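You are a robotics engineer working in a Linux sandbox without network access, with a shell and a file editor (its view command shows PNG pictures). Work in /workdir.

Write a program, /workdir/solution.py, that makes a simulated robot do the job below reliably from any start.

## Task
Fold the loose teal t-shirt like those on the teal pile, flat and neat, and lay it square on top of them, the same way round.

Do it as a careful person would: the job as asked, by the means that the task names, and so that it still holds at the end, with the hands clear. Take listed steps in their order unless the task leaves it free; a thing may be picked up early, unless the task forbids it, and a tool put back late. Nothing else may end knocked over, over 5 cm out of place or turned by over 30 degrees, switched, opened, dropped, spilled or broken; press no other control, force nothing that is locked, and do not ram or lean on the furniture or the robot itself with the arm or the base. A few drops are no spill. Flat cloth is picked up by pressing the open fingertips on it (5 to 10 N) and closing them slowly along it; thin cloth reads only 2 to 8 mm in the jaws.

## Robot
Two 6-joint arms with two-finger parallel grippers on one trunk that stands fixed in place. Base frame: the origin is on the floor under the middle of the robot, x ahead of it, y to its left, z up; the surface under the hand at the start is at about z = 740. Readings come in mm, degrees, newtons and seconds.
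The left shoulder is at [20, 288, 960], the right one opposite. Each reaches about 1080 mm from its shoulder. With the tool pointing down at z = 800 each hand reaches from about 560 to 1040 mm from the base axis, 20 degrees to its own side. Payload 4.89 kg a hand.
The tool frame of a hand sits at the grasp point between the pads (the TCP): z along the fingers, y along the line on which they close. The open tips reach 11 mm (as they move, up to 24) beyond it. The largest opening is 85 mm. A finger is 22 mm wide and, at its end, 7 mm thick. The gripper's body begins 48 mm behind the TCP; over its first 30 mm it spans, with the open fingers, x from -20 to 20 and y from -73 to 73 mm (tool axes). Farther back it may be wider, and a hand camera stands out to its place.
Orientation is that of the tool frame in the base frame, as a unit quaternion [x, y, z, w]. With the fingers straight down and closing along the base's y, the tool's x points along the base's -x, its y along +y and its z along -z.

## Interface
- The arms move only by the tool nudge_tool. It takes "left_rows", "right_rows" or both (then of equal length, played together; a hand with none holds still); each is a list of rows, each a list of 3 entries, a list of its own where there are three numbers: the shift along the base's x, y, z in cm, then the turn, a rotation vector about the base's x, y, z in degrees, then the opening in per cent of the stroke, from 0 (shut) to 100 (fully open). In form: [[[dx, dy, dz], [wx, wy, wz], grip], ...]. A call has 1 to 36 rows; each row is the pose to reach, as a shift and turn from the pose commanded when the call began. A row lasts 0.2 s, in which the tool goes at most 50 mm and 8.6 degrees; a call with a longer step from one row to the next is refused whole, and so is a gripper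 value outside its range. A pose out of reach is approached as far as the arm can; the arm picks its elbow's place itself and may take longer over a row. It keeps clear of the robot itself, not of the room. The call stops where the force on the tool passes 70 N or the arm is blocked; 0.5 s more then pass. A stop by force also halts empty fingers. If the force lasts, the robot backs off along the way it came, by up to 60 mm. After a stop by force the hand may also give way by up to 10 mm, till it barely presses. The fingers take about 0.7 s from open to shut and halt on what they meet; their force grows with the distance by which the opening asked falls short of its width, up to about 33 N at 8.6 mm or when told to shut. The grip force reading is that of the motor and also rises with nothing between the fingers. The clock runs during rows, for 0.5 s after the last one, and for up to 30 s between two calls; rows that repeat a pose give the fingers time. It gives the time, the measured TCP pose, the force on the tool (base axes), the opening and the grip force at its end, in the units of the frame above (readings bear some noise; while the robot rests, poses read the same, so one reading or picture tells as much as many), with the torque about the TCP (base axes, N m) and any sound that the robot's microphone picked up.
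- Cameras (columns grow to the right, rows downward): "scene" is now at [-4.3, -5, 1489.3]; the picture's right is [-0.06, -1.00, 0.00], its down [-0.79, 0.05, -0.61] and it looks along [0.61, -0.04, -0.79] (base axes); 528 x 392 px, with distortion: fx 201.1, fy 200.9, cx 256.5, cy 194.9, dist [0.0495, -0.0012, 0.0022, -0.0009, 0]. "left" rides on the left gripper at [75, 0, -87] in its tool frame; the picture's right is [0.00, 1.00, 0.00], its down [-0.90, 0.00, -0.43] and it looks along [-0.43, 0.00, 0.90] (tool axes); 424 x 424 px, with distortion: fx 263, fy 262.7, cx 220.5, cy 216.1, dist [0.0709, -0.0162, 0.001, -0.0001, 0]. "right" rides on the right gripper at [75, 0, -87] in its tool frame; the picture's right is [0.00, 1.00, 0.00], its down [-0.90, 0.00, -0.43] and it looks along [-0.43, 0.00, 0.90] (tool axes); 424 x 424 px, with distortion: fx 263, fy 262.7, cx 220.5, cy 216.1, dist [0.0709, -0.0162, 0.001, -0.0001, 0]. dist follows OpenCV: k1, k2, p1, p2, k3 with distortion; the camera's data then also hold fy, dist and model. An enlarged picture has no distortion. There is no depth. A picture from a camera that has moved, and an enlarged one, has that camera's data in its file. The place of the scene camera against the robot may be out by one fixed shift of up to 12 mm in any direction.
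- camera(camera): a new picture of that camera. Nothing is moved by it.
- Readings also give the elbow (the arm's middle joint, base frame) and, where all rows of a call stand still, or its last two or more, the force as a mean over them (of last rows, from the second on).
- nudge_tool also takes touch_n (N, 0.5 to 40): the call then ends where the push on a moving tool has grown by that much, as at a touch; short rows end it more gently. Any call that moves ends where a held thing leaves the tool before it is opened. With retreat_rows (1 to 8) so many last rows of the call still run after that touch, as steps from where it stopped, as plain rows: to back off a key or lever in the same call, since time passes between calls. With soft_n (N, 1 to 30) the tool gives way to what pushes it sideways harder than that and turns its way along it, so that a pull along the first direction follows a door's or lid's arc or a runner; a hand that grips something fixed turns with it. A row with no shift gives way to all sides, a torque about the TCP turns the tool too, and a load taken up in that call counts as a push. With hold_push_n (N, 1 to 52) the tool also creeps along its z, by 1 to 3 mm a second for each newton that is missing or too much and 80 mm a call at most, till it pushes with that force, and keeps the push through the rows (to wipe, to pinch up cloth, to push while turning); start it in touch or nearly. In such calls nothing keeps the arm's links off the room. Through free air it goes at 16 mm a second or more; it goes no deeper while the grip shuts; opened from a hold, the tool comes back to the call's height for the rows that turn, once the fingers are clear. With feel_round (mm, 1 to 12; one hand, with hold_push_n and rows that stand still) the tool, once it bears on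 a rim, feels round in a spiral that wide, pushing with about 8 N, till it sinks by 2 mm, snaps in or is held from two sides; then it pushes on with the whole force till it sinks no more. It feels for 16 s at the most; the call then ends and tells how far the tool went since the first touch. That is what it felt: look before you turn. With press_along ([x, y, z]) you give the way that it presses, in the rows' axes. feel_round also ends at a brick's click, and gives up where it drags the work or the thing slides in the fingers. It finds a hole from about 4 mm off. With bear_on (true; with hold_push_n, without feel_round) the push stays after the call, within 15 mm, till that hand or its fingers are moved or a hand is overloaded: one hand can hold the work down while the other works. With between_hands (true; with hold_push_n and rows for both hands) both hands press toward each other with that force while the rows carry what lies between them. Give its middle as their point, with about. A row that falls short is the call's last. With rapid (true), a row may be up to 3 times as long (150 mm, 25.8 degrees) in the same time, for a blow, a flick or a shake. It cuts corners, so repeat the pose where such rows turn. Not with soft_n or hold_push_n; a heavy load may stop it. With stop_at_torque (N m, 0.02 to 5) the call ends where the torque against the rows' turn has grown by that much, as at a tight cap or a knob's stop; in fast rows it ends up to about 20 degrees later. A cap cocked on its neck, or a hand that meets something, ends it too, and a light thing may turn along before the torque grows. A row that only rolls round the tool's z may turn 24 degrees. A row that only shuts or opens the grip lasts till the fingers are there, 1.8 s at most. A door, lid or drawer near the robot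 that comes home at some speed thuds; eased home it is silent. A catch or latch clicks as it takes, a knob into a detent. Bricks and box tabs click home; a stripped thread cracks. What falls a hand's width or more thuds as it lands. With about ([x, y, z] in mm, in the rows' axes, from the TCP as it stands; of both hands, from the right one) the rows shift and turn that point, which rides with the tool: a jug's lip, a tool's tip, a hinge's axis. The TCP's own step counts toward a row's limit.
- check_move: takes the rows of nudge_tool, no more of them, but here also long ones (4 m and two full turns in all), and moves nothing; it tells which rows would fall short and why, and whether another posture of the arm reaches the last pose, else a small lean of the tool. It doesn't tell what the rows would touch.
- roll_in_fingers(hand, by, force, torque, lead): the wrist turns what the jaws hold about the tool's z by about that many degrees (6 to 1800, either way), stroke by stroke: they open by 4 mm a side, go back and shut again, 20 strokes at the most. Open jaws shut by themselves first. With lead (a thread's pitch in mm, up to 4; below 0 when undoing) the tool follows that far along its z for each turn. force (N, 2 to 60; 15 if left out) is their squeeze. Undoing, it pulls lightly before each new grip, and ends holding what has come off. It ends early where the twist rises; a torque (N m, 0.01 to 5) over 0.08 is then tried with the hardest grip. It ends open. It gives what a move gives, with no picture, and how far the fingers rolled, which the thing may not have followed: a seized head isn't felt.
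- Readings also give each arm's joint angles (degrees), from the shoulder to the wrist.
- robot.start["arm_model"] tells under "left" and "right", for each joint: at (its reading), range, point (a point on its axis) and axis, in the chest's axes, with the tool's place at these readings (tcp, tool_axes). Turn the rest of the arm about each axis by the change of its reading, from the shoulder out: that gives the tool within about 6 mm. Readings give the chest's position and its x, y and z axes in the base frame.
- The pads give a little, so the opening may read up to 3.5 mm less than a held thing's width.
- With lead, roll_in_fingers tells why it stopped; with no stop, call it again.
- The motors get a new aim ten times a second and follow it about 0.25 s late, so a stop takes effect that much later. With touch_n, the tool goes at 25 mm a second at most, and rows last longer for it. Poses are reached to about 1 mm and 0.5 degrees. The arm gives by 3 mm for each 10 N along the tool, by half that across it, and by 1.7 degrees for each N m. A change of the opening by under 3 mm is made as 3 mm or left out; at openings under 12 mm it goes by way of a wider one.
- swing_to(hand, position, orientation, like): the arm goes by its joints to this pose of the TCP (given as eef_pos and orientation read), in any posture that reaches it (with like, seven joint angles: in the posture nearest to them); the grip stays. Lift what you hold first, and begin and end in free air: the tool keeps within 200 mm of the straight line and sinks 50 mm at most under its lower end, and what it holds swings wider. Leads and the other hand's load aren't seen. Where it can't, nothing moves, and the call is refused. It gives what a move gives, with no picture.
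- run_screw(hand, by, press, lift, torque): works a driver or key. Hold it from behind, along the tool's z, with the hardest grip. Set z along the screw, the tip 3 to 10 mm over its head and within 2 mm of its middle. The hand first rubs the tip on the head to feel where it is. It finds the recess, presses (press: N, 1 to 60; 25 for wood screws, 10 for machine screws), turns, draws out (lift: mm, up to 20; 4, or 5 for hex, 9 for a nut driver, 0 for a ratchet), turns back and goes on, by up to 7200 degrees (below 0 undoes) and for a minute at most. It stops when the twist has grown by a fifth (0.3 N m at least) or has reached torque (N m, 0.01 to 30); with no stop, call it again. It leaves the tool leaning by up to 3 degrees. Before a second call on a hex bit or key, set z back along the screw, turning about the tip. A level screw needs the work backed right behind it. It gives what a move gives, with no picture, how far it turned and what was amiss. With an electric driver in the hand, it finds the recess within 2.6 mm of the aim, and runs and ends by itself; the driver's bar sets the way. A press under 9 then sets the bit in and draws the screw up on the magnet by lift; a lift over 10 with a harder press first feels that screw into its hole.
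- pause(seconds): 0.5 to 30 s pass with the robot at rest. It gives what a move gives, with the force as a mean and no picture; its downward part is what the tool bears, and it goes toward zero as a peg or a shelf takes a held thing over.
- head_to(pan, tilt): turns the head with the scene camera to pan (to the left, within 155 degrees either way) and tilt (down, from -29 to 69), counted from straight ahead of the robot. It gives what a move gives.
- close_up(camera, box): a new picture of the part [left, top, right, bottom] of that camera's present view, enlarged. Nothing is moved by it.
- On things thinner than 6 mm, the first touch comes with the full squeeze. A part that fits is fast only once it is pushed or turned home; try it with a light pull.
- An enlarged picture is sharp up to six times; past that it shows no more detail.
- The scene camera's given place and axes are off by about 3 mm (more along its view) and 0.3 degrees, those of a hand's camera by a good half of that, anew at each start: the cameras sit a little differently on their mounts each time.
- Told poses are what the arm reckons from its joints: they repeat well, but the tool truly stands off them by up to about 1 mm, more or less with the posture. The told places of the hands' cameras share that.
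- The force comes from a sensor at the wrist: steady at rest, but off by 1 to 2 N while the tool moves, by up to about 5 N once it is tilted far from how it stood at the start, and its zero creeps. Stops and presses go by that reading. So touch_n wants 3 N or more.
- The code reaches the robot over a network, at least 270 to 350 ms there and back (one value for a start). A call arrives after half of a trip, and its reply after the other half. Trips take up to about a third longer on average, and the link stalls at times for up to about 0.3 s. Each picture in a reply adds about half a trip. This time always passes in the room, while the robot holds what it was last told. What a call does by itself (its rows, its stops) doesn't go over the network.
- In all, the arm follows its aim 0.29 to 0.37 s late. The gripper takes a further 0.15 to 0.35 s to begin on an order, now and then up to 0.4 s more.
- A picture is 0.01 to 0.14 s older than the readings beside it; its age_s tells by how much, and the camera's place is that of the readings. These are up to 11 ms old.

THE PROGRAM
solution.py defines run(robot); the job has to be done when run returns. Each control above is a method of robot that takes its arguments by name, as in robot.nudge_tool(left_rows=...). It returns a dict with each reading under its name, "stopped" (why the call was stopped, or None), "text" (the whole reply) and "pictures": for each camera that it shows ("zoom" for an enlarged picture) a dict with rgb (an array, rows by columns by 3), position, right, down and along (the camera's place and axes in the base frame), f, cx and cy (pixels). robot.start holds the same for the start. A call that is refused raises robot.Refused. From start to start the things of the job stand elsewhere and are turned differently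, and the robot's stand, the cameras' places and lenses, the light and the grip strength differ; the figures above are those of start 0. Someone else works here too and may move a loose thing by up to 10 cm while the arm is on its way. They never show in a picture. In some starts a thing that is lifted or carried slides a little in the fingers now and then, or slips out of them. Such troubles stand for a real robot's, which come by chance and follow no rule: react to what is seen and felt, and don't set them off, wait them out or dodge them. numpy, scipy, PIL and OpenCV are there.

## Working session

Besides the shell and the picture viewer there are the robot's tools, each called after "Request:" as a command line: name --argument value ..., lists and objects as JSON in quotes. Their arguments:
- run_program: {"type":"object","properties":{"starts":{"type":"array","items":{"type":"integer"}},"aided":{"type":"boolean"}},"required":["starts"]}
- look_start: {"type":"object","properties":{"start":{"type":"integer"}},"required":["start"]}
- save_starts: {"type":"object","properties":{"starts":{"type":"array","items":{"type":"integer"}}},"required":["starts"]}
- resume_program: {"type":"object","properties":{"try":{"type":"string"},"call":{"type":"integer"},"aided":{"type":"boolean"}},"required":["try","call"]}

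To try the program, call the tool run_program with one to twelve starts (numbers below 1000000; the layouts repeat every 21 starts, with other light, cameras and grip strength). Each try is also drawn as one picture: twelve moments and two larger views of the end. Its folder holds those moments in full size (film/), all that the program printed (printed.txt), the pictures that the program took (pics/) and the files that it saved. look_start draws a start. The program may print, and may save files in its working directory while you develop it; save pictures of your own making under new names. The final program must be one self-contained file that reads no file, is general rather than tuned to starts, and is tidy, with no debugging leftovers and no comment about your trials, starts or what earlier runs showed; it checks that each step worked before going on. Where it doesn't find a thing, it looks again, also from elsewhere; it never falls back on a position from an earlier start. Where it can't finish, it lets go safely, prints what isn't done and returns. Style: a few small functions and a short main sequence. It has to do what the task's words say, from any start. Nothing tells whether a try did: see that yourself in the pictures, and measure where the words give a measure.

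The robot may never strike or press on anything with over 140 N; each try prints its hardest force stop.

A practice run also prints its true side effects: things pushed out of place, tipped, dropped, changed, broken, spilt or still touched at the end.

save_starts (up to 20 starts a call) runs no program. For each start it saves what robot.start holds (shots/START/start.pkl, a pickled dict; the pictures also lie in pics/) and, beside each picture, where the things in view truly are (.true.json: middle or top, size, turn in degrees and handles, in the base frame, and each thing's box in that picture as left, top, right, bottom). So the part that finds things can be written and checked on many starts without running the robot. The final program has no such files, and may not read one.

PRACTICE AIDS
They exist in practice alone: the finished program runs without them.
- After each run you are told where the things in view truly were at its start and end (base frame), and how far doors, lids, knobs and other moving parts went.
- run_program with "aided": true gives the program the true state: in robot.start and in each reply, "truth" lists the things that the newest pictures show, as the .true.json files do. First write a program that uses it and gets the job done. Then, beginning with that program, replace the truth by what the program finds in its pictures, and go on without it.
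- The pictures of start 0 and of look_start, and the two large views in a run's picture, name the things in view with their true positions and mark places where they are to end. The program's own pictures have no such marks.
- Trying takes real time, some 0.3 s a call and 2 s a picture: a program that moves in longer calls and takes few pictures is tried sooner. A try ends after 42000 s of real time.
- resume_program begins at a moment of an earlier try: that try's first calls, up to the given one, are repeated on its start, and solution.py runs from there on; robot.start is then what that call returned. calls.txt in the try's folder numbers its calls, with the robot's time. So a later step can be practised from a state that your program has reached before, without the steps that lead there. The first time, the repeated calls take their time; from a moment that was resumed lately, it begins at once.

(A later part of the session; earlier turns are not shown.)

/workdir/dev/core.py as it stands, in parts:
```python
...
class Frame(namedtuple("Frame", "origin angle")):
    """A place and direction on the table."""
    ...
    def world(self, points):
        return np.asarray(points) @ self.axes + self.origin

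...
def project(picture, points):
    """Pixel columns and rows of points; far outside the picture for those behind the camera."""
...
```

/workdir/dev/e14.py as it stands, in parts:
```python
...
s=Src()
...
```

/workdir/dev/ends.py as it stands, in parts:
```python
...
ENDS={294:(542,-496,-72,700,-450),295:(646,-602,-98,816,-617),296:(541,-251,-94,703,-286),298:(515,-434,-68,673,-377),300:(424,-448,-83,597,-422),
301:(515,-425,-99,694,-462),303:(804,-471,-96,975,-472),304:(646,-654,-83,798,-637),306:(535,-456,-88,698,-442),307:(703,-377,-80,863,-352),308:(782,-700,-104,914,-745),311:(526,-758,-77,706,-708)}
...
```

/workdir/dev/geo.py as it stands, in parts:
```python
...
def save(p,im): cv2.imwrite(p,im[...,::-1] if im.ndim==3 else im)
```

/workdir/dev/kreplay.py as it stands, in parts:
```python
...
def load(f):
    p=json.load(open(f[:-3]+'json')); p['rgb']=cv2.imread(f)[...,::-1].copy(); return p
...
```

```bash
cd /workdir/dev; cp core_v19a.py core.py; python build.py; cp core.py core_v20.py; cp final.py final_v20.py; for r in 026 028 031; do for d in ../runs/${r}_start*; do f=$(ls $d/pics/*.png | head -n 1); l=$(ls -t $d/pics/*.png | head -n 1); echo -n "$(basename $d) $(( ($(stat -c %Y $l)-$(stat -c %Y $f))/60 ))min; "; done; echo; done; (python mc.py 3000 40 same > /tmp/mc1.txt 2>&1 & python mc.py 4000 40 same > /tmp/mc2.txt 2>&1; wait); cat /tmp/mc1.txt /tmp/mc2.txt; grep -n -i -E "trace|debug|print\(|open\(|start [0-9]|layout|run [0-9]" ../solution.py
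```

```text
1305 lines, longest 137
026_start336 0min; 026_start337 0min; 026_start338 0min; 026_start340 0min; 026_start341 0min; 026_start343 0min; 026_start345 0min; 026_start348 0min; 026_start349 0min; 026_start350 0min; 026_start353 0min; 026_start356 0min; 
028_start358 0min; 028_start360 0min; 028_start362 0min; 028_start363 0min; 028_start365 0min; 028_start367 0min; 028_start368 0min; 028_start369 0min; 028_start371 0min; 028_start373 0min; 028_start374 0min; 028_start376 0min; 
031_start379 0min; 031_start388 0min; 031_start389 0min; 031_start392 0min; 031_start395 0min; 031_start413 0min; 031_start416 0min; 031_start434 0min; 031_start437 0min; 031_start458 0min; 031_start479 0min; 031_start500 0min; 
done same 3000 40
done same 4000 40
1287:        print("Trouble:", trouble)
1302:        print("Not done: the shirt does not lie neatly folded on the pile.")
1304:        print("Not done: the pile is not back in its place.")
```

```bash
cd /workdir; cmp solution.py dev/final_v20.py && echo same; cmp dev/core.py dev/core_v19a.py && echo core_is_v19a; ls runs | tail -n 3; python -c "
import ast;ast.parse(open('solution.py').read());print('ok')"
```

```text
same
core_is_v19a
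031_start458
031_start479
031_start500
ok
```

Request:
run_program --starts '[378,380,382,385,387,393,396,398,400,409,455,521]' --aided false

```text
start 378: the program ran to its end; ended at 246 s after 87 calls; force stops 0; side effects: none; picture: runs/032_start378/film.png
truly, at the start (base frame, mm): loose teal t-shirt middle [519.0, -47.0, 781.0], its own corners (two of the hem, then the upper outer ends) [[406.0, 40.0, 742.0], [526.0, -30.0, 741.0], [412.0, -90.0, 743.0], [481.0, 51.0, 741.0]], the middle of its top edge [648.0, -103.0, 749.0], 13% lying open; folded teal t-shirt middle [542.0, -496.0, 769.0], turned -72.0 degrees; folded teal t-shirt middle [553.0, -488.0, 749.0], turned -75.0 degrees
truly, at the end (base frame, mm): loose teal t-shirt middle [517.0, -505.0, 792.0], its own corners (two of the hem, then the upper outer ends) [[630.0, -446.0, 796.0], [639.0, -538.0, 788.0], [606.0, -513.0, 785.0], [585.0, -468.0, 794.0]], the middle of its top edge [707.0, -454.0, 781.0], 29% lying open; folded teal t-shirt middle [542.0, -496.0, 769.0], turned -72.0 degrees; grey key cover middle [465.0, 600.0, 747.0], turned 0.0 degrees

start 380: the program ran to its end; ended at 182 s after 60 calls; force stops 0; side effects: none; picture: runs/032_start380/film.png
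truly, at the start (base frame, mm): loose teal t-shirt middle [586.0, 104.0, 781.0], its own corners (two of the hem, then the upper outer ends) [[445.0, 125.0, 742.0], [583.0, 122.0, 741.0], [514.0, 14.0, 743.0], [505.0, 171.0, 741.0]], the middle of its top edge [726.0, 118.0, 749.0], 13% lying open; folded teal t-shirt middle [541.0, -251.0, 769.0], turned -94.0 degrees; folded teal t-shirt middle [558.0, -254.0, 749.0], turned -97.0 degrees
truly, at the end (base frame, mm): loose teal t-shirt middle [525.0, -254.0, 792.0], its own corners (two of the hem, then the upper outer ends) [[677.0, -212.0, 783.0], [631.0, -322.0, 797.0], [598.0, -304.0, 793.0], [569.0, -259.0, 793.0]], the middle of its top edge [707.0, -279.0, 781.0], 29% lying open; folded teal t-shirt middle [541.0, -251.0, 769.0], turned -94.0 degrees

start 382: the program ran to its end; ended at 187 s after 61 calls; force stops 0; side effects: none; picture: runs/032_start382/film.png
truly, at the start (base frame, mm): loose teal t-shirt middle [583.0, -109.0, 781.0], its own corners (two of the hem, then the upper outer ends) [[452.0, -52.0, 742.0], [585.0, -91.0, 741.0], [490.0, -177.0, 743.0], [522.0, -24.0, 741.0]], the middle of its top edge [722.0, -131.0, 749.0], 13% lying open; folded teal t-shirt middle [515.0, -434.0, 769.0], turned -68.0 degrees; folded teal t-shirt middle [525.0, -431.0, 749.0], turned -70.0 degrees
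truly, at the end (base frame, mm): loose teal t-shirt middle [503.0, -450.0, 792.0], its own corners (two of the hem, then the upper outer ends) [[622.0, -371.0, 786.0], [629.0, -479.0, 791.0], [584.0, -487.0, 789.0], [602.0, -402.0, 785.0]], the middle of its top edge [674.0, -386.0, 781.0], 29% lying open; folded teal t-shirt middle [515.0, -434.0, 769.0], turned -68.0 degrees

start 385: the program ran to its end; ended at 182 s after 61 calls; force stops 0; side effects: none; picture: runs/032_start385/film.png
truly, at the start (base frame, mm): loose teal t-shirt middle [477.0, -75.0, 781.0], its own corners (two of the hem, then the upper outer ends) [[343.0, -26.0, 742.0], [478.0, -56.0, 741.0], [389.0, -149.0, 743.0], [411.0, 7.0, 741.0]], the middle of its top edge [617.0, -88.0, 749.0], 13% lying open; folded teal t-shirt middle [520.0, -423.0, 769.0], turned -100.0 degrees; folded teal t-shirt middle [535.0, -421.0, 749.0], turned -103.0 degrees
truly, at the end (base frame, mm): loose teal t-shirt middle [503.0, -422.0, 793.0], its own corners (two of the hem, then the upper outer ends) [[644.0, -408.0, 790.0], [593.0, -489.0, 797.0], [595.0, -476.0, 786.0], [570.0, -409.0, 784.0]], the middle of its top edge [681.0, -466.0, 781.0], 28% lying open; grey key cover middle [515.0, 550.0, 747.0], turned 0.0 degrees; folded teal t-shirt middle [520.0, -423.0, 769.0], turned -100.0 degrees

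start 387: the program ran to its end; ended at 246 s after 80 calls; force stops 0; side effects: none; picture: runs/032_start387/film.png
truly, at the start (base frame, mm): loose teal t-shirt middle [703.0, -138.0, 781.0], its own corners (two of the hem, then the upper outer ends) [[596.0, -44.0, 742.0], [711.0, -122.0, 741.0], [593.0, -174.0, 743.0], [671.0, -38.0, 741.0]], the middle of its top edge [828.0, -203.0, 749.0], 13% lying open; folded teal t-shirt middle [811.0, -473.0, 769.0], turned -95.0 degrees; folded teal t-shirt middle [827.0, -475.0, 749.0], turned -97.0 degrees
truly, at the end (base frame, mm): loose teal t-shirt middle [797.0, -476.0, 792.0], its own corners (two of the hem, then the upper outer ends) [[938.0, -466.0, 788.0], [896.0, -524.0, 787.0], [877.0, -578.0, 798.0], [893.0, -471.0, 799.0]], the middle of its top edge [977.0, -495.0, 781.0], 27% lying open; folded teal t-shirt middle [810.0, -470.0, 769.0], turned -94.0 degrees

start 393: the program ran to its end; ended at 213 s after 71 calls; force stops 0; side effects: none; picture: runs/032_start393/film.png
truly, at the start (base frame, mm): loose teal t-shirt middle [583.0, -49.0, 781.0], its own corners (two of the hem, then the upper outer ends) [[443.0, -19.0, 742.0], [581.0, -30.0, 741.0], [505.0, -134.0, 743.0], [506.0, 23.0, 741.0]], the middle of its top edge [723.0, -43.0, 749.0], 13% lying open; folded teal t-shirt middle [601.0, -364.0, 769.0], turned -102.0 degrees; folded teal t-shirt middle [616.0, -360.0, 749.0], turned -105.0 degrees
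truly, at the end (base frame, mm): loose teal t-shirt middle [583.0, -366.0, 792.0], its own corners (two of the hem, then the upper outer ends) [[719.0, -364.0, 785.0], [693.0, -421.0, 799.0], [645.0, -447.0, 798.0], [642.0, -404.0, 805.0]], the middle of its top edge [766.0, -404.0, 781.0], 27% lying open; folded teal t-shirt middle [598.0, -365.0, 769.0], turned -101.0 degrees

start 396: the program ran to its end; ended at 180 s after 60 calls; force stops 0; side effects: none; picture: runs/032_start396/film.png
truly, at the start (base frame, mm): loose teal t-shirt middle [557.0, 32.0, 781.0], its own corners (two of the hem, then the upper outer ends) [[424.0, 82.0, 742.0], [558.0, 51.0, 741.0], [468.0, -41.0, 743.0], [492.0, 114.0, 741.0]], the middle of its top edge [697.0, 17.0, 749.0], 13% lying open; folded teal t-shirt middle [489.0, -365.0, 769.0], turned -84.0 degrees; folded teal t-shirt middle [503.0, -353.0, 749.0], turned -86.0 degrees
truly, at the end (base frame, mm): loose teal t-shirt middle [468.0, -380.0, 791.0], its own corners (two of the hem, then the upper outer ends) [[604.0, -314.0, 784.0], [588.0, -435.0, 792.0], [549.0, -458.0, 794.0], [564.0, -416.0, 806.0]], the middle of its top edge [657.0, -359.0, 781.0], 29% lying open; folded teal t-shirt middle [489.0, -365.0, 769.0], turned -84.0 degrees

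start 398: the program ran to its end; ended at 193 s after 60 calls; force stops 0; side effects: none; picture: runs/032_start398/film.png
truly, at the start (base frame, mm): loose teal t-shirt middle [628.0, 133.0, 781.0], its own corners (two of the hem, then the upper outer ends) [[518.0, 224.0, 742.0], [635.0, 150.0, 741.0], [520.0, 93.0, 743.0], [593.0, 232.0, 741.0]], the middle of its top edge [755.0, 72.0, 749.0], 13% lying open; folded teal t-shirt middle [582.0, -285.0, 769.0], turned -85.0 degrees; folded teal t-shirt middle [597.0, -275.0, 749.0], turned -87.0 degrees
truly, at the end (base frame, mm): loose teal t-shirt middle [571.0, -290.0, 792.0], its own corners (two of the hem, then the upper outer ends) [[701.0, -226.0, 794.0], [706.0, -317.0, 795.0], [637.0, -371.0, 788.0], [658.0, -306.0, 805.0]], the middle of its top edge [752.0, -283.0, 781.0], 28% lying open; folded teal t-shirt middle [582.0, -285.0, 769.0], turned -85.0 degrees

start 400: the program ran to its end; ended at 245 s after 80 calls; force stops 0; side effects: none; picture: runs/032_start400/film.png
truly, at the start (base frame, mm): loose teal t-shirt middle [648.0, -296.0, 781.0], its own corners (two of the hem, then the upper outer ends) [[511.0, -254.0, 742.0], [648.0, -277.0, 741.0], [563.0, -374.0, 743.0], [577.0, -218.0, 741.0]], the middle of its top edge [788.0, -303.0, 749.0], 13% lying open; folded teal t-shirt middle [649.0, -605.0, 769.0], turned -99.0 degrees; folded teal t-shirt middle [665.0, -604.0, 749.0], turned -101.0 degrees
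truly, at the end (base frame, mm): loose teal t-shirt middle [626.0, -601.0, 792.0], its own corners (two of the hem, then the upper outer ends) [[774.0, -545.0, 784.0], [736.0, -661.0, 792.0], [707.0, -675.0, 796.0], [725.0, -629.0, 799.0]], the middle of its top edge [808.0, -628.0, 781.0], 29% lying open; white piano key middle [512.0, 450.0, 746.0], turned -89.0 degrees; white piano key middle [512.0, 500.0, 746.0], turned -89.0 degrees; folded teal t-shirt middle [644.0, -602.0, 769.0], turned -98.0 degrees; white piano key middle [512.0, 550.0, 746.0], turned -88.0 degrees

start 409: the program ran to its end; ended at 223 s after 70 calls; force stops 0; side effects: none; picture: runs/032_start409/film.png
truly, at the start (base frame, mm): loose teal t-shirt middle [647.0, -178.0, 781.0], its own corners (two of the hem, then the upper outer ends) [[505.0, -194.0, 742.0], [640.0, -162.0, 741.0], [600.0, -284.0, 743.0], [552.0, -135.0, 741.0]], the middle of its top edge [779.0, -130.0, 749.0], 13% lying open; folded teal t-shirt middle [658.0, -656.0, 769.0], turned -82.0 degrees; folded teal t-shirt middle [672.0, -642.0, 749.0], turned -85.0 degrees
truly, at the end (base frame, mm): loose teal t-shirt middle [639.0, -660.0, 795.0], its own corners (two of the hem, then the upper outer ends) [[753.0, -616.0, 799.0], [762.0, -688.0, 797.0], [713.0, -706.0, 789.0], [679.0, -619.0, 809.0]], the middle of its top edge [814.0, -615.0, 781.0], 26% lying open; white piano key middle [462.0, 500.0, 746.0], turned -89.0 degrees; white piano key middle [462.0, 550.0, 746.0], turned -89.0 degrees; folded teal t-shirt middle [649.0, -655.0, 769.0], turned -81.0 degrees; grey key cover middle [615.0, 450.0, 747.0], turned 0.0 degrees

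start 455: the program ran to its end; ended at 256 s after 81 calls; force stops 0; side effects: none; picture: runs/032_start455/film.png
truly, at the start (base frame, mm): loose teal t-shirt middle [716.0, -364.0, 781.0], its own corners (two of the hem, then the upper outer ends) [[588.0, -303.0, 742.0], [719.0, -346.0, 741.0], [621.0, -429.0, 743.0], [658.0, -277.0, 741.0]], the middle of its top edge [854.0, -392.0, 749.0], 13% lying open
truly, at the end (base frame, mm): loose teal t-shirt middle [773.0, -693.0, 794.0], its own corners (two of the hem, then the upper outer ends) [[918.0, -686.0, 791.0], [891.0, -739.0, 791.0], [808.0, -774.0, 794.0], [829.0, -645.0, 787.0]], the middle of its top edge [948.0, -746.0, 781.0], 27% lying open; white piano key middle [562.0, 400.0, 746.0], turned -89.0 degrees; white piano key middle [562.0, 450.0, 746.0], turned -89.0 degrees; white piano key middle [562.0, 500.0, 746.0], turned -88.0 degrees; folded teal t-shirt middle [788.0, -698.0, 769.0], turned -103.0 degrees; white piano key middle [562.0, 550.0, 746.0], turned -91.0 degrees

start 521: the program ran to its end; ended at 222 s after 71 calls; force stops 0; side effects: none; picture: runs/032_start521/film.png
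truly, at the start (base frame, mm): loose teal t-shirt middle [602.0, -390.0, 781.0], its own corners (two of the hem, then the upper outer ends) [[476.0, -324.0, 742.0], [605.0, -372.0, 741.0], [504.0, -451.0, 743.0], [547.0, -301.0, 741.0]], the middle of its top edge [739.0, -424.0, 749.0], 13% lying open; folded teal t-shirt middle [532.0, -759.0, 769.0], turned -78.0 degrees; folded teal t-shirt middle [544.0, -746.0, 749.0], turned -80.0 degrees
truly, at the end (base frame, mm): loose teal t-shirt middle [498.0, -780.0, 791.0], its own corners (two of the hem, then the upper outer ends) [[613.0, -719.0, 789.0], [610.0, -799.0, 789.0], [594.0, -826.0, 795.0], [604.0, -791.0, 800.0]], the middle of its top edge [686.0, -731.0, 781.0], 29% lying open; white piano key middle [412.0, 400.0, 746.0], turned -89.0 degrees; white piano key middle [412.0, 450.0, 746.0], turned -88.0 degrees; white piano key middle [412.0, 350.0, 746.0], turned -89.0 degrees; white piano key middle [412.0, 500.0, 746.0], turned -91.0 degrees; grey key cover middle [565.0, 300.0, 747.0], turned 0.0 degrees; white piano key middle [412.0, 550.0, 746.0], turned -91.0 degrees; folded teal t-shirt middle [525.0, -759.0, 769.0], turned -77.0 degrees; red piano case middle [581.0, 532.0, 766.0], turned -90.0 degrees
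```

```bash
cd /workdir/dev; cmp ../solution.py final_v20.py && echo same; grep -q '^ENDS.update({378' ends.py || cat >> ends.py <<'EOF'
ENDS.update({378:(542,-496,-72,707,-454),380:(541,-251,-94,707,-279),382:(515,-434,-68,674,-386),385:(520,-423,-100,681,-466),387:(810,-470,-94,977,-495),393:(598,-365,-101,766,-404),
396:(489,-365,-84,657,-359),398:(582,-285,-85,752,-283),400:(644,-602,-98,808,-628),409:(649,-655,-81,814,-615),455:(788,-698,-103,948,-746),521:(525,-759,-77,686,-731)})
EOF
python end.py 032; cp /tmp/a.png /tmp/end032.png; cat ../runs/032_start*/printed.txt
```

```text
same
378 along -198  185 across -145  142 size 384 x 287 neck [170. -11.] print [([13.0, -2.0], -4.2)] camera [-139.   48.]
380 along -186  184 across -154  142 size 370 x 295 neck [168. -16.] print [([13.0, -5.0], -2.0)] camera [-147.  -12.]
382 along -187  185 across -165  143 size 372 x 308 neck [165. -15.] print [([10.0, -7.0], 1.7)] camera [-137.   53.]
385 along -185  179 across -149  139 size 364 x 288 neck [166. -14.] print [([9.0, -4.0], -0.6)] camera [-146.  -28.]
387 along -177  187 across -145  143 size 363 x 288 neck [168. -13.] print [([12.0, 0.0], 6.1)] camera [-146.  -13.]
393 along -178  189 across -142  137 size 367 x 279 neck [172.  -6.] print [([17.0, -9.0], 2.2)] camera [-143.  -29.]
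396 along -191  180 across -156  138 size 371 x 294 neck [168. -12.] print [([2.0, -1.0], 1.4)] camera [-149.   13.]
398 along -179  189 across -146  148 size 368 x 294 neck [170. -13.] print [([17.0, -5.0], 0.5)] camera [-145.   15.]
400 along -186  187 across -144  156 size 373 x 300 neck [166.  -3.] print [([10.0, -4.0], 3.8)] camera [-145.  -23.]
409 along -178  191 across -154  134 size 370 x 289 neck [169.  14.] print [([11.0, -3.0], 3.1)] camera [-140.   20.]
455 along -187  180 across -139  145 size 368 x 283 neck [167. -11.] print [([6.0, 1.0], 1.9)] camera [-171.  -32.]
521 along -205  178 across -152  135 size 383 x 286 neck [163.  -9.] print [([-1.0, -12.0], -1.2)] camera [-144.   30.]
```

View /tmp/end032.png

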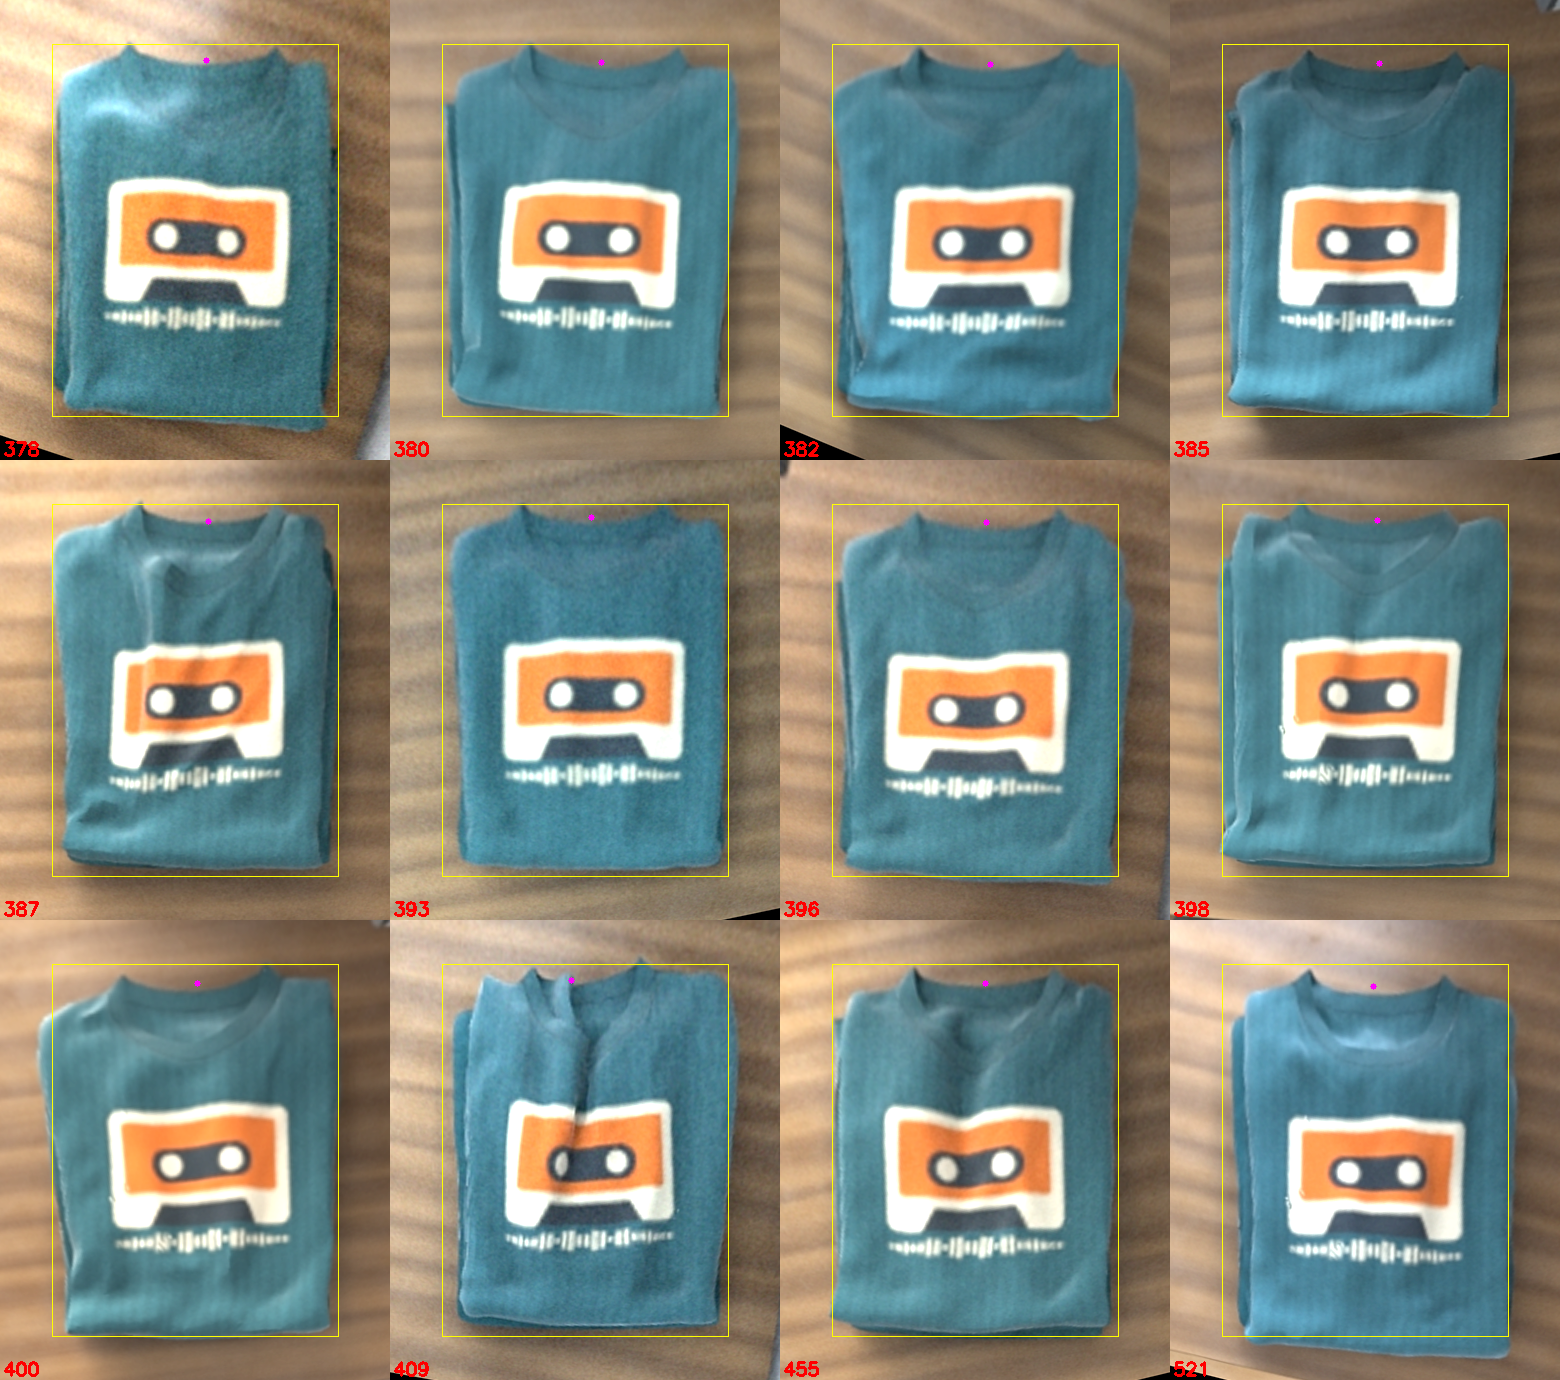

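```bash
cd /workdir/dev; ls ../runs/032_start409/film | tr '\n' ' '; python -c "
import cv2,glob
for f in sorted(glob.glob('../runs/032_start409/film/*'))[-3:]+['../runs/032_start409/film.png']: print(f,cv2.imread(f).shape)"; head -n 5 ../runs/032_start409/calls.txt | cut -c1-200; timeout 500 python kreplay.py ../runs/032_start* 2>&1 | tail -n 14 | cut -c1-200; for d in ../runs/032_start*; do echo "== $d"; grep -E "swing|stacked|hold|TROUBLE|print|END" $d/log.txt | grep -v "  \. " | cut -c1-170; done
```

```text
00_0s.png 01_21s.png 02_27s.png 03_45s.png 04_59s.png 05_76s.png 06_96s.png 07_115s.png 08_132s.png 09_166s.png 10_192s.png 11_223s.png ../runs/032_start409/film/09_166s.png (400, 640, 3)
../runs/032_start409/film/10_192s.png (400, 640, 3)
../runs/032_start409/film/11_223s.png (400, 640, 3)
../runs/032_start409/film.png (1000, 1280, 3)
1 2.7 s nudge_tool
2 3.1 s camera
3 3.7 s camera
4 5.5 s head_to
5 8.4 s nudge_tool
../runs/032_start378 87 87
../runs/032_start380 60 60
../runs/032_start382 61 61
../runs/032_start385 61 61
../runs/032_start387 80 80
../runs/032_start393 71 71
../runs/032_start396 60 60
../runs/032_start398 60 60
../runs/032_start400 80 80
../runs/032_start409 70 70
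../runs/032_start455 81 81
../runs/032_start521 71 71
== ../runs/032_start378
[76 206s 2] hold 138.00
[80 220s 3] print [14.7  9.9] -2.07
[80 220s 3] swing 17.59 {'left': 36.00000000000005, 'right': 7.302084177410159e-13}
[87 245s 3] stacked [(array([13.3, -4.6]), -3.7411903904619237)] [-199.5 -147.6] [184.8 138.6] 176.43
[87 245s 3] END ok
== ../runs/032_start380
[50 146s 2] hold 138.00
[54 159s 2] print [10.9 -4.6] -6.08
[54 159s 2] swing 9.87 {'left': 24.000000000000078, 'right': 8.143797705718153e-13}
[60 181s 2] stacked [(array([13.5, -3.1]), -1.220544885930508)] [-184.8 -150.9] [183.5 143. ] 169.95
[60 181s 2] END ok
== ../runs/032_start382
[50 147s 2] hold 138.00
[54 160s 2] print [10.6 10.1] -1.16
[54 160s 2] swing 0.00 {'left': 36.00000000000005, 'right': 7.983520789841279e-13}
[61 186s 2] stacked [(array([11.6, -4.6]), 2.062494962963825)] [-186.6 -161. ] [185.7 146.5] 170.61
[61 186s 2] END ok
== ../runs/032_start385
[50 145s 2] hold 138.00
[54 158s 2] print [11.2 -7.1] -2.19
[54 158s 2] swing 20.80 {'left': 36.00000000000005, 'right': 8.245039104704231e-13}
[61 181s 2] stacked [(array([10.6, -3.4]), -0.44004753314854383)] [-183.7 -147.8] [178.8 139.3] 171.47
[61 181s 2] END ok
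== ../runs/032_start387
[60 181s 3] hold 138.00
[64 196s 3] print [4.8 5.2] 2.90
[64 196s 3] swing 21.73 {'left': 36.000000000000036, 'right': -3.819140510852663e-13}
[70 218s 3] stacked [(array([8.5, 0. ]), 6.042322394869359)] [-180.  -144.6] [182.4 141.8] 166.47
[80 246s 3] END ok
== ../runs/032_start393
[55 162s 2] hold 138.00
[59 175s 2] print [ 6.4 -3.6] -2.85
[59 175s 2] swing 20.67 {'left': 36.00000000000006, 'right': 6.870329424190205e-13}
[66 200s 2] stacked [(array([15.9, -5.4]), 1.529379210020096)] [-180.7 -137.8] [187.1 139.5] 173.21
[71 213s 2] END ok
== ../runs/032_start396
[50 143s 2] hold 138.00
[54 156s 2] print [10.7  4.1] -3.05
[54 156s 2] swing 0.61 {'left': 30.000000000000085, 'right': 8.395421017726385e-13}
[60 179s 2] stacked [(array([5.3, 0.1]), 1.5129953043462763)] [-189.9 -154.5] [181.3 139.4] 174.69
[60 179s 2] END ok
== ../runs/032_start398
[50 153s 2] hold 138.00
[54 169s 2] print [  5.5 -12.7] -3.94
[54 169s 2] swing 11.94 {'left': 30.00000000000007, 'right': 8.354763384154432e-13}
[60 192s 2] stacked [(array([15.9, -7.7]), 0.692691907974563)] [-180.7 -146.7] [185.  146.2] 169.32
[60 192s 2] END ok
== ../runs/032_start400
[60 181s 2] hold 138.00
[64 195s 3] print [10.8 -9.7] 0.10
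[64 195s 3] swing 17.22 {'left': 36.00000000000006, 'right': -3.818790641337516e-13}
[70 217s 3] stacked [(array([11. , -3.4]), 2.123359878964152)] [-185.3 -143.1] [183. 156.] 171.54
[80 244s 3] END ok
== ../runs/032_start409
[55 170s 2] hold 138.00
[59 184s 2] print [ 3.9 -0.7] -1.56
[59 184s 2] swing 28.08 {'left': 36.00000000000005, 'right': 7.887815521605665e-13}
[65 207s 3] stacked [(array([ 9.7, -1.9]), 3.7446983565935454)] [-180.2 -150.2] [190.6 137.1] 158.82
[70 222s 3] END ok
== ../runs/032_start455
[60 185s 5] hold 138.00
[64 202s 6] print [ 3.  -7.1] -0.93
[64 202s 6] swing 19.98 {'left': 36.000000000000064, 'right': 5.002752025940314e-13}
[70 223s 6] stacked [(array([4. , 0.8]), 1.086935092339246)] [-182.9 -138.8] [178.7 145.9] 171.43
[80 255s 6] END ok
== ../runs/032_start521
[56 165s 2] hold 138.00
[60 182s 2] print [13.5  4.9] -9.11
[60 182s 2] swing 23.90 {'left': 36.000000000000064, 'right': 7.241230699420465e-13}
[67 207s 2] stacked [(array([ 2.7, -7.8]), -2.634769379776742)] [-204.4 -148. ] [183.  136.3] 168.08
[72 222s 3] END ok
```

View /workdir/runs/032_start409/film.png

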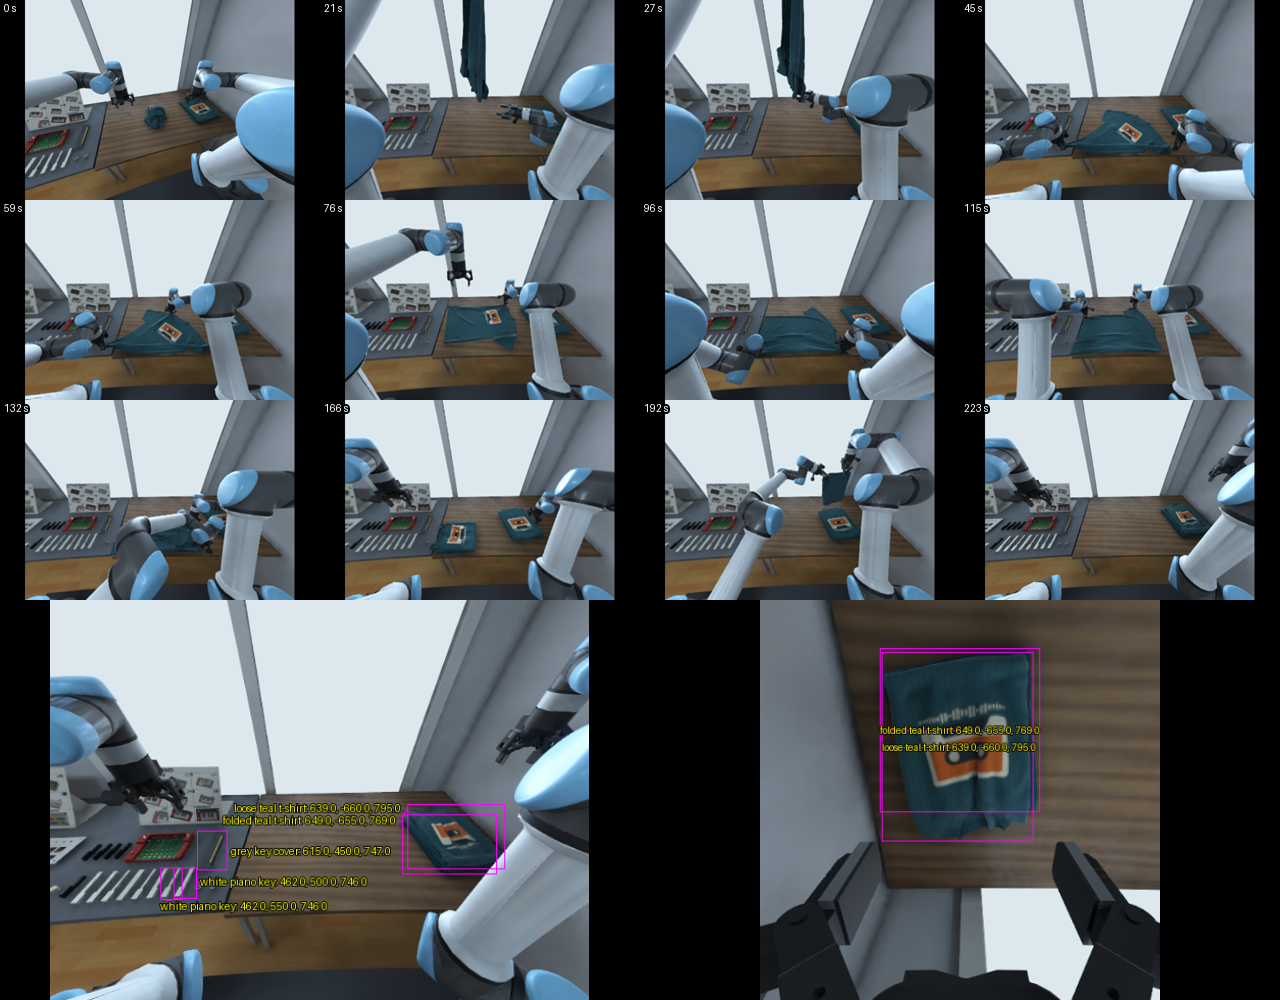

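```bash
cd /workdir/dev; cat kreplay.py | head -60; grep -v "  \. " ../runs/032_start378/log.txt | grep -v "    T" | cut -c1-130 | head -40; cat > t27.py <<'EOF'
import re,glob,numpy as np
rows=[]
for d in sorted(glob.glob('/workdir/runs/0[23][0-9]_start*')):
    if d.split('/')[-1][:3] not in ('020','026','028','031','032'): continue
    try: t=open(d+'/log.txt').read()
    except: continue
    p=re.search(r'\] print \[(.*?)\]',t); s=re.search(r'\] stacked .*\] ([\d.]+)\n',t); f=re.search(r'\] swing ([-\d.]+)',t); e=re.search(r'\] extent \[\[.*?\], \[(.*?)\]\]',t); h=re.search(r'\] half Frame\(\[(.*?)\],(.*?)\) ([\d.]+) ([\d.]+)',t)
    if p and s and e and h: rows.append((d.split('/')[-1],float(p[1].split()[0]),float(s[1]),float(f[1]) if f else np.nan,[float(v) for v in e[1].split(',')],float(h[3]),float(h[4])))
for r in sorted(rows,key=lambda r:r[2]): print(*r)
a=np.array([[r[2],r[1],r[3],r[5],r[6]] for r in rows if not r[0].startswith(('020','026'))]); print(len(a),np.corrcoef(a.T)[0].round(2))
EOF
python t27.py
```

```text
"""kreplay.py DIRS: kinematic replay of a pure run from its pictures -> log.txt, s*.pkl"""
import sys,glob,json,pickle,os,inspect,numpy as np,cv2,core,devrun
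from core import *
def load(f):
    p=json.load(open(f[:-3]+'json')); p['rgb']=cv2.imread(f)[...,::-1].copy(); return p
def hand_of(p):
    A=np.array([p['right'],p['down'],p['along']]); B=np.array([[0,1,0],[-.902,0,-.432],[-.432,0,.902]])
    R=Rotation.from_matrix(A.T@B); return np.array(p['position'])-R.apply([75,0,-87]),R
class K:
    class Refused(Exception): pass
    def __init__(m,d):
        fs=sorted(glob.glob(d+'/pics/*.png')); m.q=[f for f in fs if '/000_' not in f]
        pics={f.split('_')[-1][:-4]:load(f) for f in fs if '/000_' in f}; m.r={'clock':0,'stopped':None,'text':''}
        for h in SIDE:
            x,R=hand_of(pics[h]); m.r.update({h+'_eef_pos':list(x),h+'_orientation':list(R.as_quat()),h+'_gripper_width':85.,h+'_force':[]})
        m.start={**m.r,'pictures':pics}; m.calls=[l.split() for l in open(d+'/calls.txt')]; m.i=0; m.short=set(eval(os.environ.get('SHORT','[]')))
    def head_to(m,**k): m.i+=1; return dict(m.r)
    def nudge_tool(m,**k):
        for h in SIDE:
            rows=k.get(h+'_rows')
            if not rows: continue
            P=np.array(rows[-1][0])*10*(.5 if k.get('touch_n')==3.5 else 1); R=Rotation.from_rotvec(rows[-1][1],degrees=True)
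            m.r[h+'_eef_pos']=list(m.r[h+'_eef_pos']+P); m.r[h+'_orientation']=list((R*Rotation.from_quat(m.r[h+'_orientation'])).as_quat())
            m.r[h+'_gripper_width']=round(max(4.2,rows[-1][2]*.85),1)
        if m.i<len(m.calls) and m.calls[m.i][3]=='nudge_tool': m.r['clock']=float(m.calls[m.i][1]); m.i+=1; m.r['text']=''
        else: m.r['text']='EXTRA CALL'
        return dict(m.r)
    def camera(m,camera):
        skipped=0
        while m.calls[m.i][3]!='camera': m.i+=1; skipped+=1
        m.r['clock']=float(m.calls[m.i][1]); m.i+=1
        f=m.q.pop(0); p=load(f); off=0 if camera=='scene' else np.linalg.norm(hand_of(p)[0]-m.r[camera+'_eef_pos'])
        m.say('    pic',os.path.basename(f),'call',m.i,*(['SKIPPED',skipped] if skipped else []),*(['OFF',round(off)] if off>12 else []))
        if camera not in f: raise SystemError('other camera '+f)
        return {'pictures':{camera:p}}
if __name__=='__main__':
  for d in sys.argv[1:]:
    m=K(d); spy=devrun.hook(m,d); m.say=spy.say; tr=core.trace; core.trace=lambda *w,shoot=(),tr=tr,**k:tr(*w,**k)
    devrun.guarded(spy,core.run); print(d,m.i,len(m.calls))
[0 0s 0] table (93.60486, Table(near=185, far=915, right=-740, left=480))
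[1 2s 0]     pic 002_left.png call 2
[2 2s 0]     pic 003_right.png call 3
[3 2s 0] pile Frame([ 542. -494.],17.7) Frame([ 543. -492.],17.4) 0.84
[3 2s 0] survey 333.88
[5 6s 0]     pic 007_left.png call 6
[6 6s 0] tip [400.   27.3] [400.8  23.8]
[9 20s 1]     pic 013_scene.png call 10
[10 20s 1]     pic 014_right.png call 11
[12 22s 1]     pic 016_right.png call 13
[13 22s 1] lowest [ 664.7  -44.7 1050.9] [ 664.   -43.5 1050.8]
[15 29s 1] took
[15 29s 1] span 676.77
[17 36s 1]     pic 023_scene.png call 18
[18 36s 1] diagonal [  0  15  40  75 115 145 195 225 245 275 290 260 240 215 180 145 105  75  70] 1174.25 {'left': 65.625, 'right'
[22 52s 1]     pic 030_scene.png call 23
[23 52s 1]     pic 031_left.png call 24
[25 54s 1]     pic 033_left.png call 26
[26 54s 1] lowest [ 634.2   79.6 1056.5] [ 634.1   79.5 1056.7]
[28 60s 1] took
[28 60s 1] span 671.86
[30 66s 1]     pic 040_scene.png call 31
[31 66s 1] diagonal [  0  15  50  85 125 170 210 245 260 265 245 225 205 175 140 110  70  75   0] 1091.00 {'left': 72.8125, 'right
[35 82s 1]     pic 047_scene.png call 36
[36 82s 1]     pic 048_right.png call 37
[38 84s 1]     pic 050_right.png call 39
[39 84s 1] lowest [ 575.4  -63.7 1066. ] [ 575.2  -63.6 1066. ]
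[41 91s 1] took
[41 91s 1] span 660.46
[43 98s 1]     pic 057_scene.png call 44
[44 98s 1] diagonal [  0  20  55  95 140 365 370 360 350 345 335 320 305 295 245 220 160  80] 1624.25 {'left': 83.4375, 'right': 2
[47 110s 1]     pic 062_right.png call 48
[48 110s 1] cuff [ -70.  -214.1] Frame([ 632. -220.],134.4) 0.94
[51 124s 1] hanging 650.18
[54 136s 1]     pic 072_left.png call 55
[55 136s 2] spread Frame([ 730. -334.],94.7) 0.00
[55 136s 2] hem [ 677.8 -150. ] [array([-171.,  223.]), array([-185.,  225.]), array([-198.,  226.]), array([-210.,  225.])]
[58 148s 2] hanging 625.01
[59 153s 2] laid Frame([ 444. -302.],87.8) 613.01
[61 159s 2]     pic 081_left.png call 62
028_start374 0.0 147.08 63.44 [339.0, 322.0, 334.0] 372.91 51.18
026_start348 6.3 158.54 31.71 [355.0, 355.0, 358.0] 369.27 16.68
032_start409 3.9 158.82 28.08 [331.0, 313.0, 342.0] 370.26 47.45
028_start363 15.9 159.05 0.67 [352.0, 342.0, 356.0] 363.58 0.0
026_start353 18.3 159.35 63.3 [360.0, 338.0, 379.0] 368.2 39.06
031_start437 3.0 160.51 23.94 [354.0, 345.0, 341.0] 367.43 40.21
031_start413 6.6 161.19 20.37 [355.0, 348.0, 349.0] 365.62 33.02
028_start358 13.5 161.6 22.31 [349.0, 346.0, 368.0] 366.08 32.75
031_start389 7.3 162.26 22.88 [358.0, 350.0, 357.0] 366.73 29.07
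026_start341 8.9 162.95 22.06 [366.0, 349.0, 353.0] 370.01 0.0
020_start326 10.5 164.02 28.77 [356.0, 350.0, 367.0] 370.83 28.63
026_start340 9.9 165.94 0.0 [354.0, 352.0, 360.0] 368.67 30.58
020_start333 4.8 165.99 0.66 [334.0, 303.0, 327.0] 364.62 42.33
028_start376 5.1 166.0 24.93 [350.0, 343.0, 357.0] 368.63 25.37
026_start337 13.8 166.05 22.4 [359.0, 354.0, 370.0] 368.62 50.13
031_start392 10.4 166.14 19.24 [361.0, 349.0, 355.0] 370.29 41.09
032_start387 4.8 166.47 21.73 [346.0, 325.0, 339.0] 369.89 63.99
028_start367 12.0 166.57 27.39 [355.0, 352.0, 360.0] 371.83 51.61
020_start330 11.5 166.86 20.38 [355.0, 352.0, 350.0] 369.06 62.59
026_start356 22.1 166.9 11.95 [362.0, 361.0, 368.0] 368.51 118.96
032_start521 13.5 168.08 23.9 [350.0, 347.0, 381.0] 369.12 41.09
031_start500 6.2 168.21 23.93 [367.0, 347.0, 356.0] 369.62 42.29
031_start458 9.1 168.27 23.94 [372.0, 347.0, 345.0] 368.02 36.29
026_start338 6.6 168.28 6.93 [317.0, 328.0, 354.0] 369.31 150.53
026_start343 5.5 168.79 20.69 [346.0, 353.0, 358.0] 369.25 92.99
028_start360 10.0 168.82 1.87 [354.0, 347.0, 357.0] 367.73 65.96
020_start331 19.0 169.25 19.86 [371.0, 367.0, 373.0] 369.64 0.0
020_start316 -2.7 169.29 19.46 [333.0, 325.0, 348.0] 368.85 42.03
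032_start398 5.5 169.32 11.94 [329.0, 351.0, 357.0] 364.16 116.53
020_start329 23.5 169.61 17.57 [376.0, 327.0, 335.0] 365.81 36.1
032_start380 10.9 169.95 9.87 [354.0, 351.0, 365.0] 368.66 149.19
026_start349 3.3 170.04 23.56 [354.0, 345.0, 349.0] 370.31 33.56
031_start479 10.1 170.17 23.94 [363.0, 351.0, 361.0] 369.04 43.75
020_start318 5.4 170.25 3.81 [348.0, 349.0, 358.0] 366.51 66.22
032_start382 10.6 170.61 0.0 [365.0, 352.0, 366.0] 369.04 32.58
026_start345 1.8 170.99 10.61 [365.0, 343.0, 357.0] 370.2 65.73
028_start365 9.3 171.05 20.32 [358.0, 349.0, 363.0] 367.93 0.0
026_start336 0.0 171.17 23.8 [350.0, 345.0, 367.0] 370.66 0.0
031_start379 13.5 171.17 20.28 [360.0, 354.0, 358.0] 369.8 47.38
028_start368 13.0 171.24 28.68 [362.0, 353.0, 356.0] 371.05 37.59
032_start455 3.0 171.43 19.98 [348.0, 342.0, 346.0] 366.73 33.9
032_start385 11.2 171.47 20.8 [359.0, 358.0, 359.0] 367.47 90.64
032_start400 10.8 171.54 17.22 [363.0, 350.0, 352.0] 368.18 47.74
028_start362 8.3 171.89 18.34 [360.0, 349.0, 362.0] 368.83 0.0
031_start388 18.6 172.35 18.18 [337.0, 320.0, 347.0] 368.96 42.24
028_start369 9.9 172.37 31.62 [371.0, 356.0, 365.0] 368.27 0.0
020_start323 6.8 172.59 20.18 [348.0, 345.0, 354.0] 371.16 0.0
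020_start325 0.0 173.17 23.01 [331.0, 310.0, 306.0] 371.15 47.85
032_start393 6.4 173.21 20.67 [359.0, 345.0, 361.0] 367.83 62.59
020_start334 9.1 173.68 20.01 [359.0, 350.0, 358.0] 371.64 27.76
020_start320 10.8 174.34 21.62 [338.0, 321.0, 334.0] 368.04 0.0
031_start416 17.0 174.55 29.9 [361.0, 363.0, 377.0] 370.58 47.86
032_start396 10.7 174.69 0.61 [359.0, 359.0, 366.0] 367.01 35.84
028_start373 20.3 174.83 24.64 [367.0, 361.0, 376.0] 371.31 0.0
031_start434 14.1 176.09 19.62 [368.0, 346.0, 360.0] 369.27 42.9
032_start378 14.7 176.43 17.59 [363.0, 357.0, 372.0] 366.66 0.0
031_start395 33.0 177.66 23.04 [330.0, 313.0, 322.0] 366.32 39.22
35 [ 1.    0.56 -0.41 -0.08 -0.04]
```

```bash
cd /workdir/dev; cat > t28.py <<'EOF'
import re,glob,pickle,sys,numpy as np,cv2,geo
from core import *
ims=[]
for n in sys.argv[1:]:
    d=glob.glob(f'/workdir/runs/03[12]_start{n}')[0]; t=open(d+'/log.txt').read()
    m=re.search(r'\[(\d+) [^\]]*\] packet Frame\(\[(.*?)\],(.*?)\)',t); fold=Frame(np.array(m[2].split(),float),float(m[3]))
    p=pickle.load(open(f'{d}/s{int(m[1]):03d}_left.pkl','rb'))[0]
    A,B=np.meshgrid(np.arange(420,-40,-1.),np.arange(195,-195,-1.),indexing='ij'); P=np.dstack([fold.world(np.dstack([A,B])),0*A+760])
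    g=np.float32(cv2.remap(p['rgb'],*project(p,P),cv2.INTER_CUBIC)); im=np.uint8(np.clip((g/np.median(g[100:400,80:300,1]))**.9*135,0,255))
    cv2.putText(im,n,(3,455),0,.6,(255,0,0),2); ims.append(im)
c=4; ims+=[ims[0]*0]*(-len(ims)%c); geo.save('/tmp/p.png',np.vstack([np.hstack(ims[i:i+c]) for i in range(0,len(ims),c)]))
EOF
python t28.py 409 387 455 389 393 385 521 380
```

```text
(no output)
```

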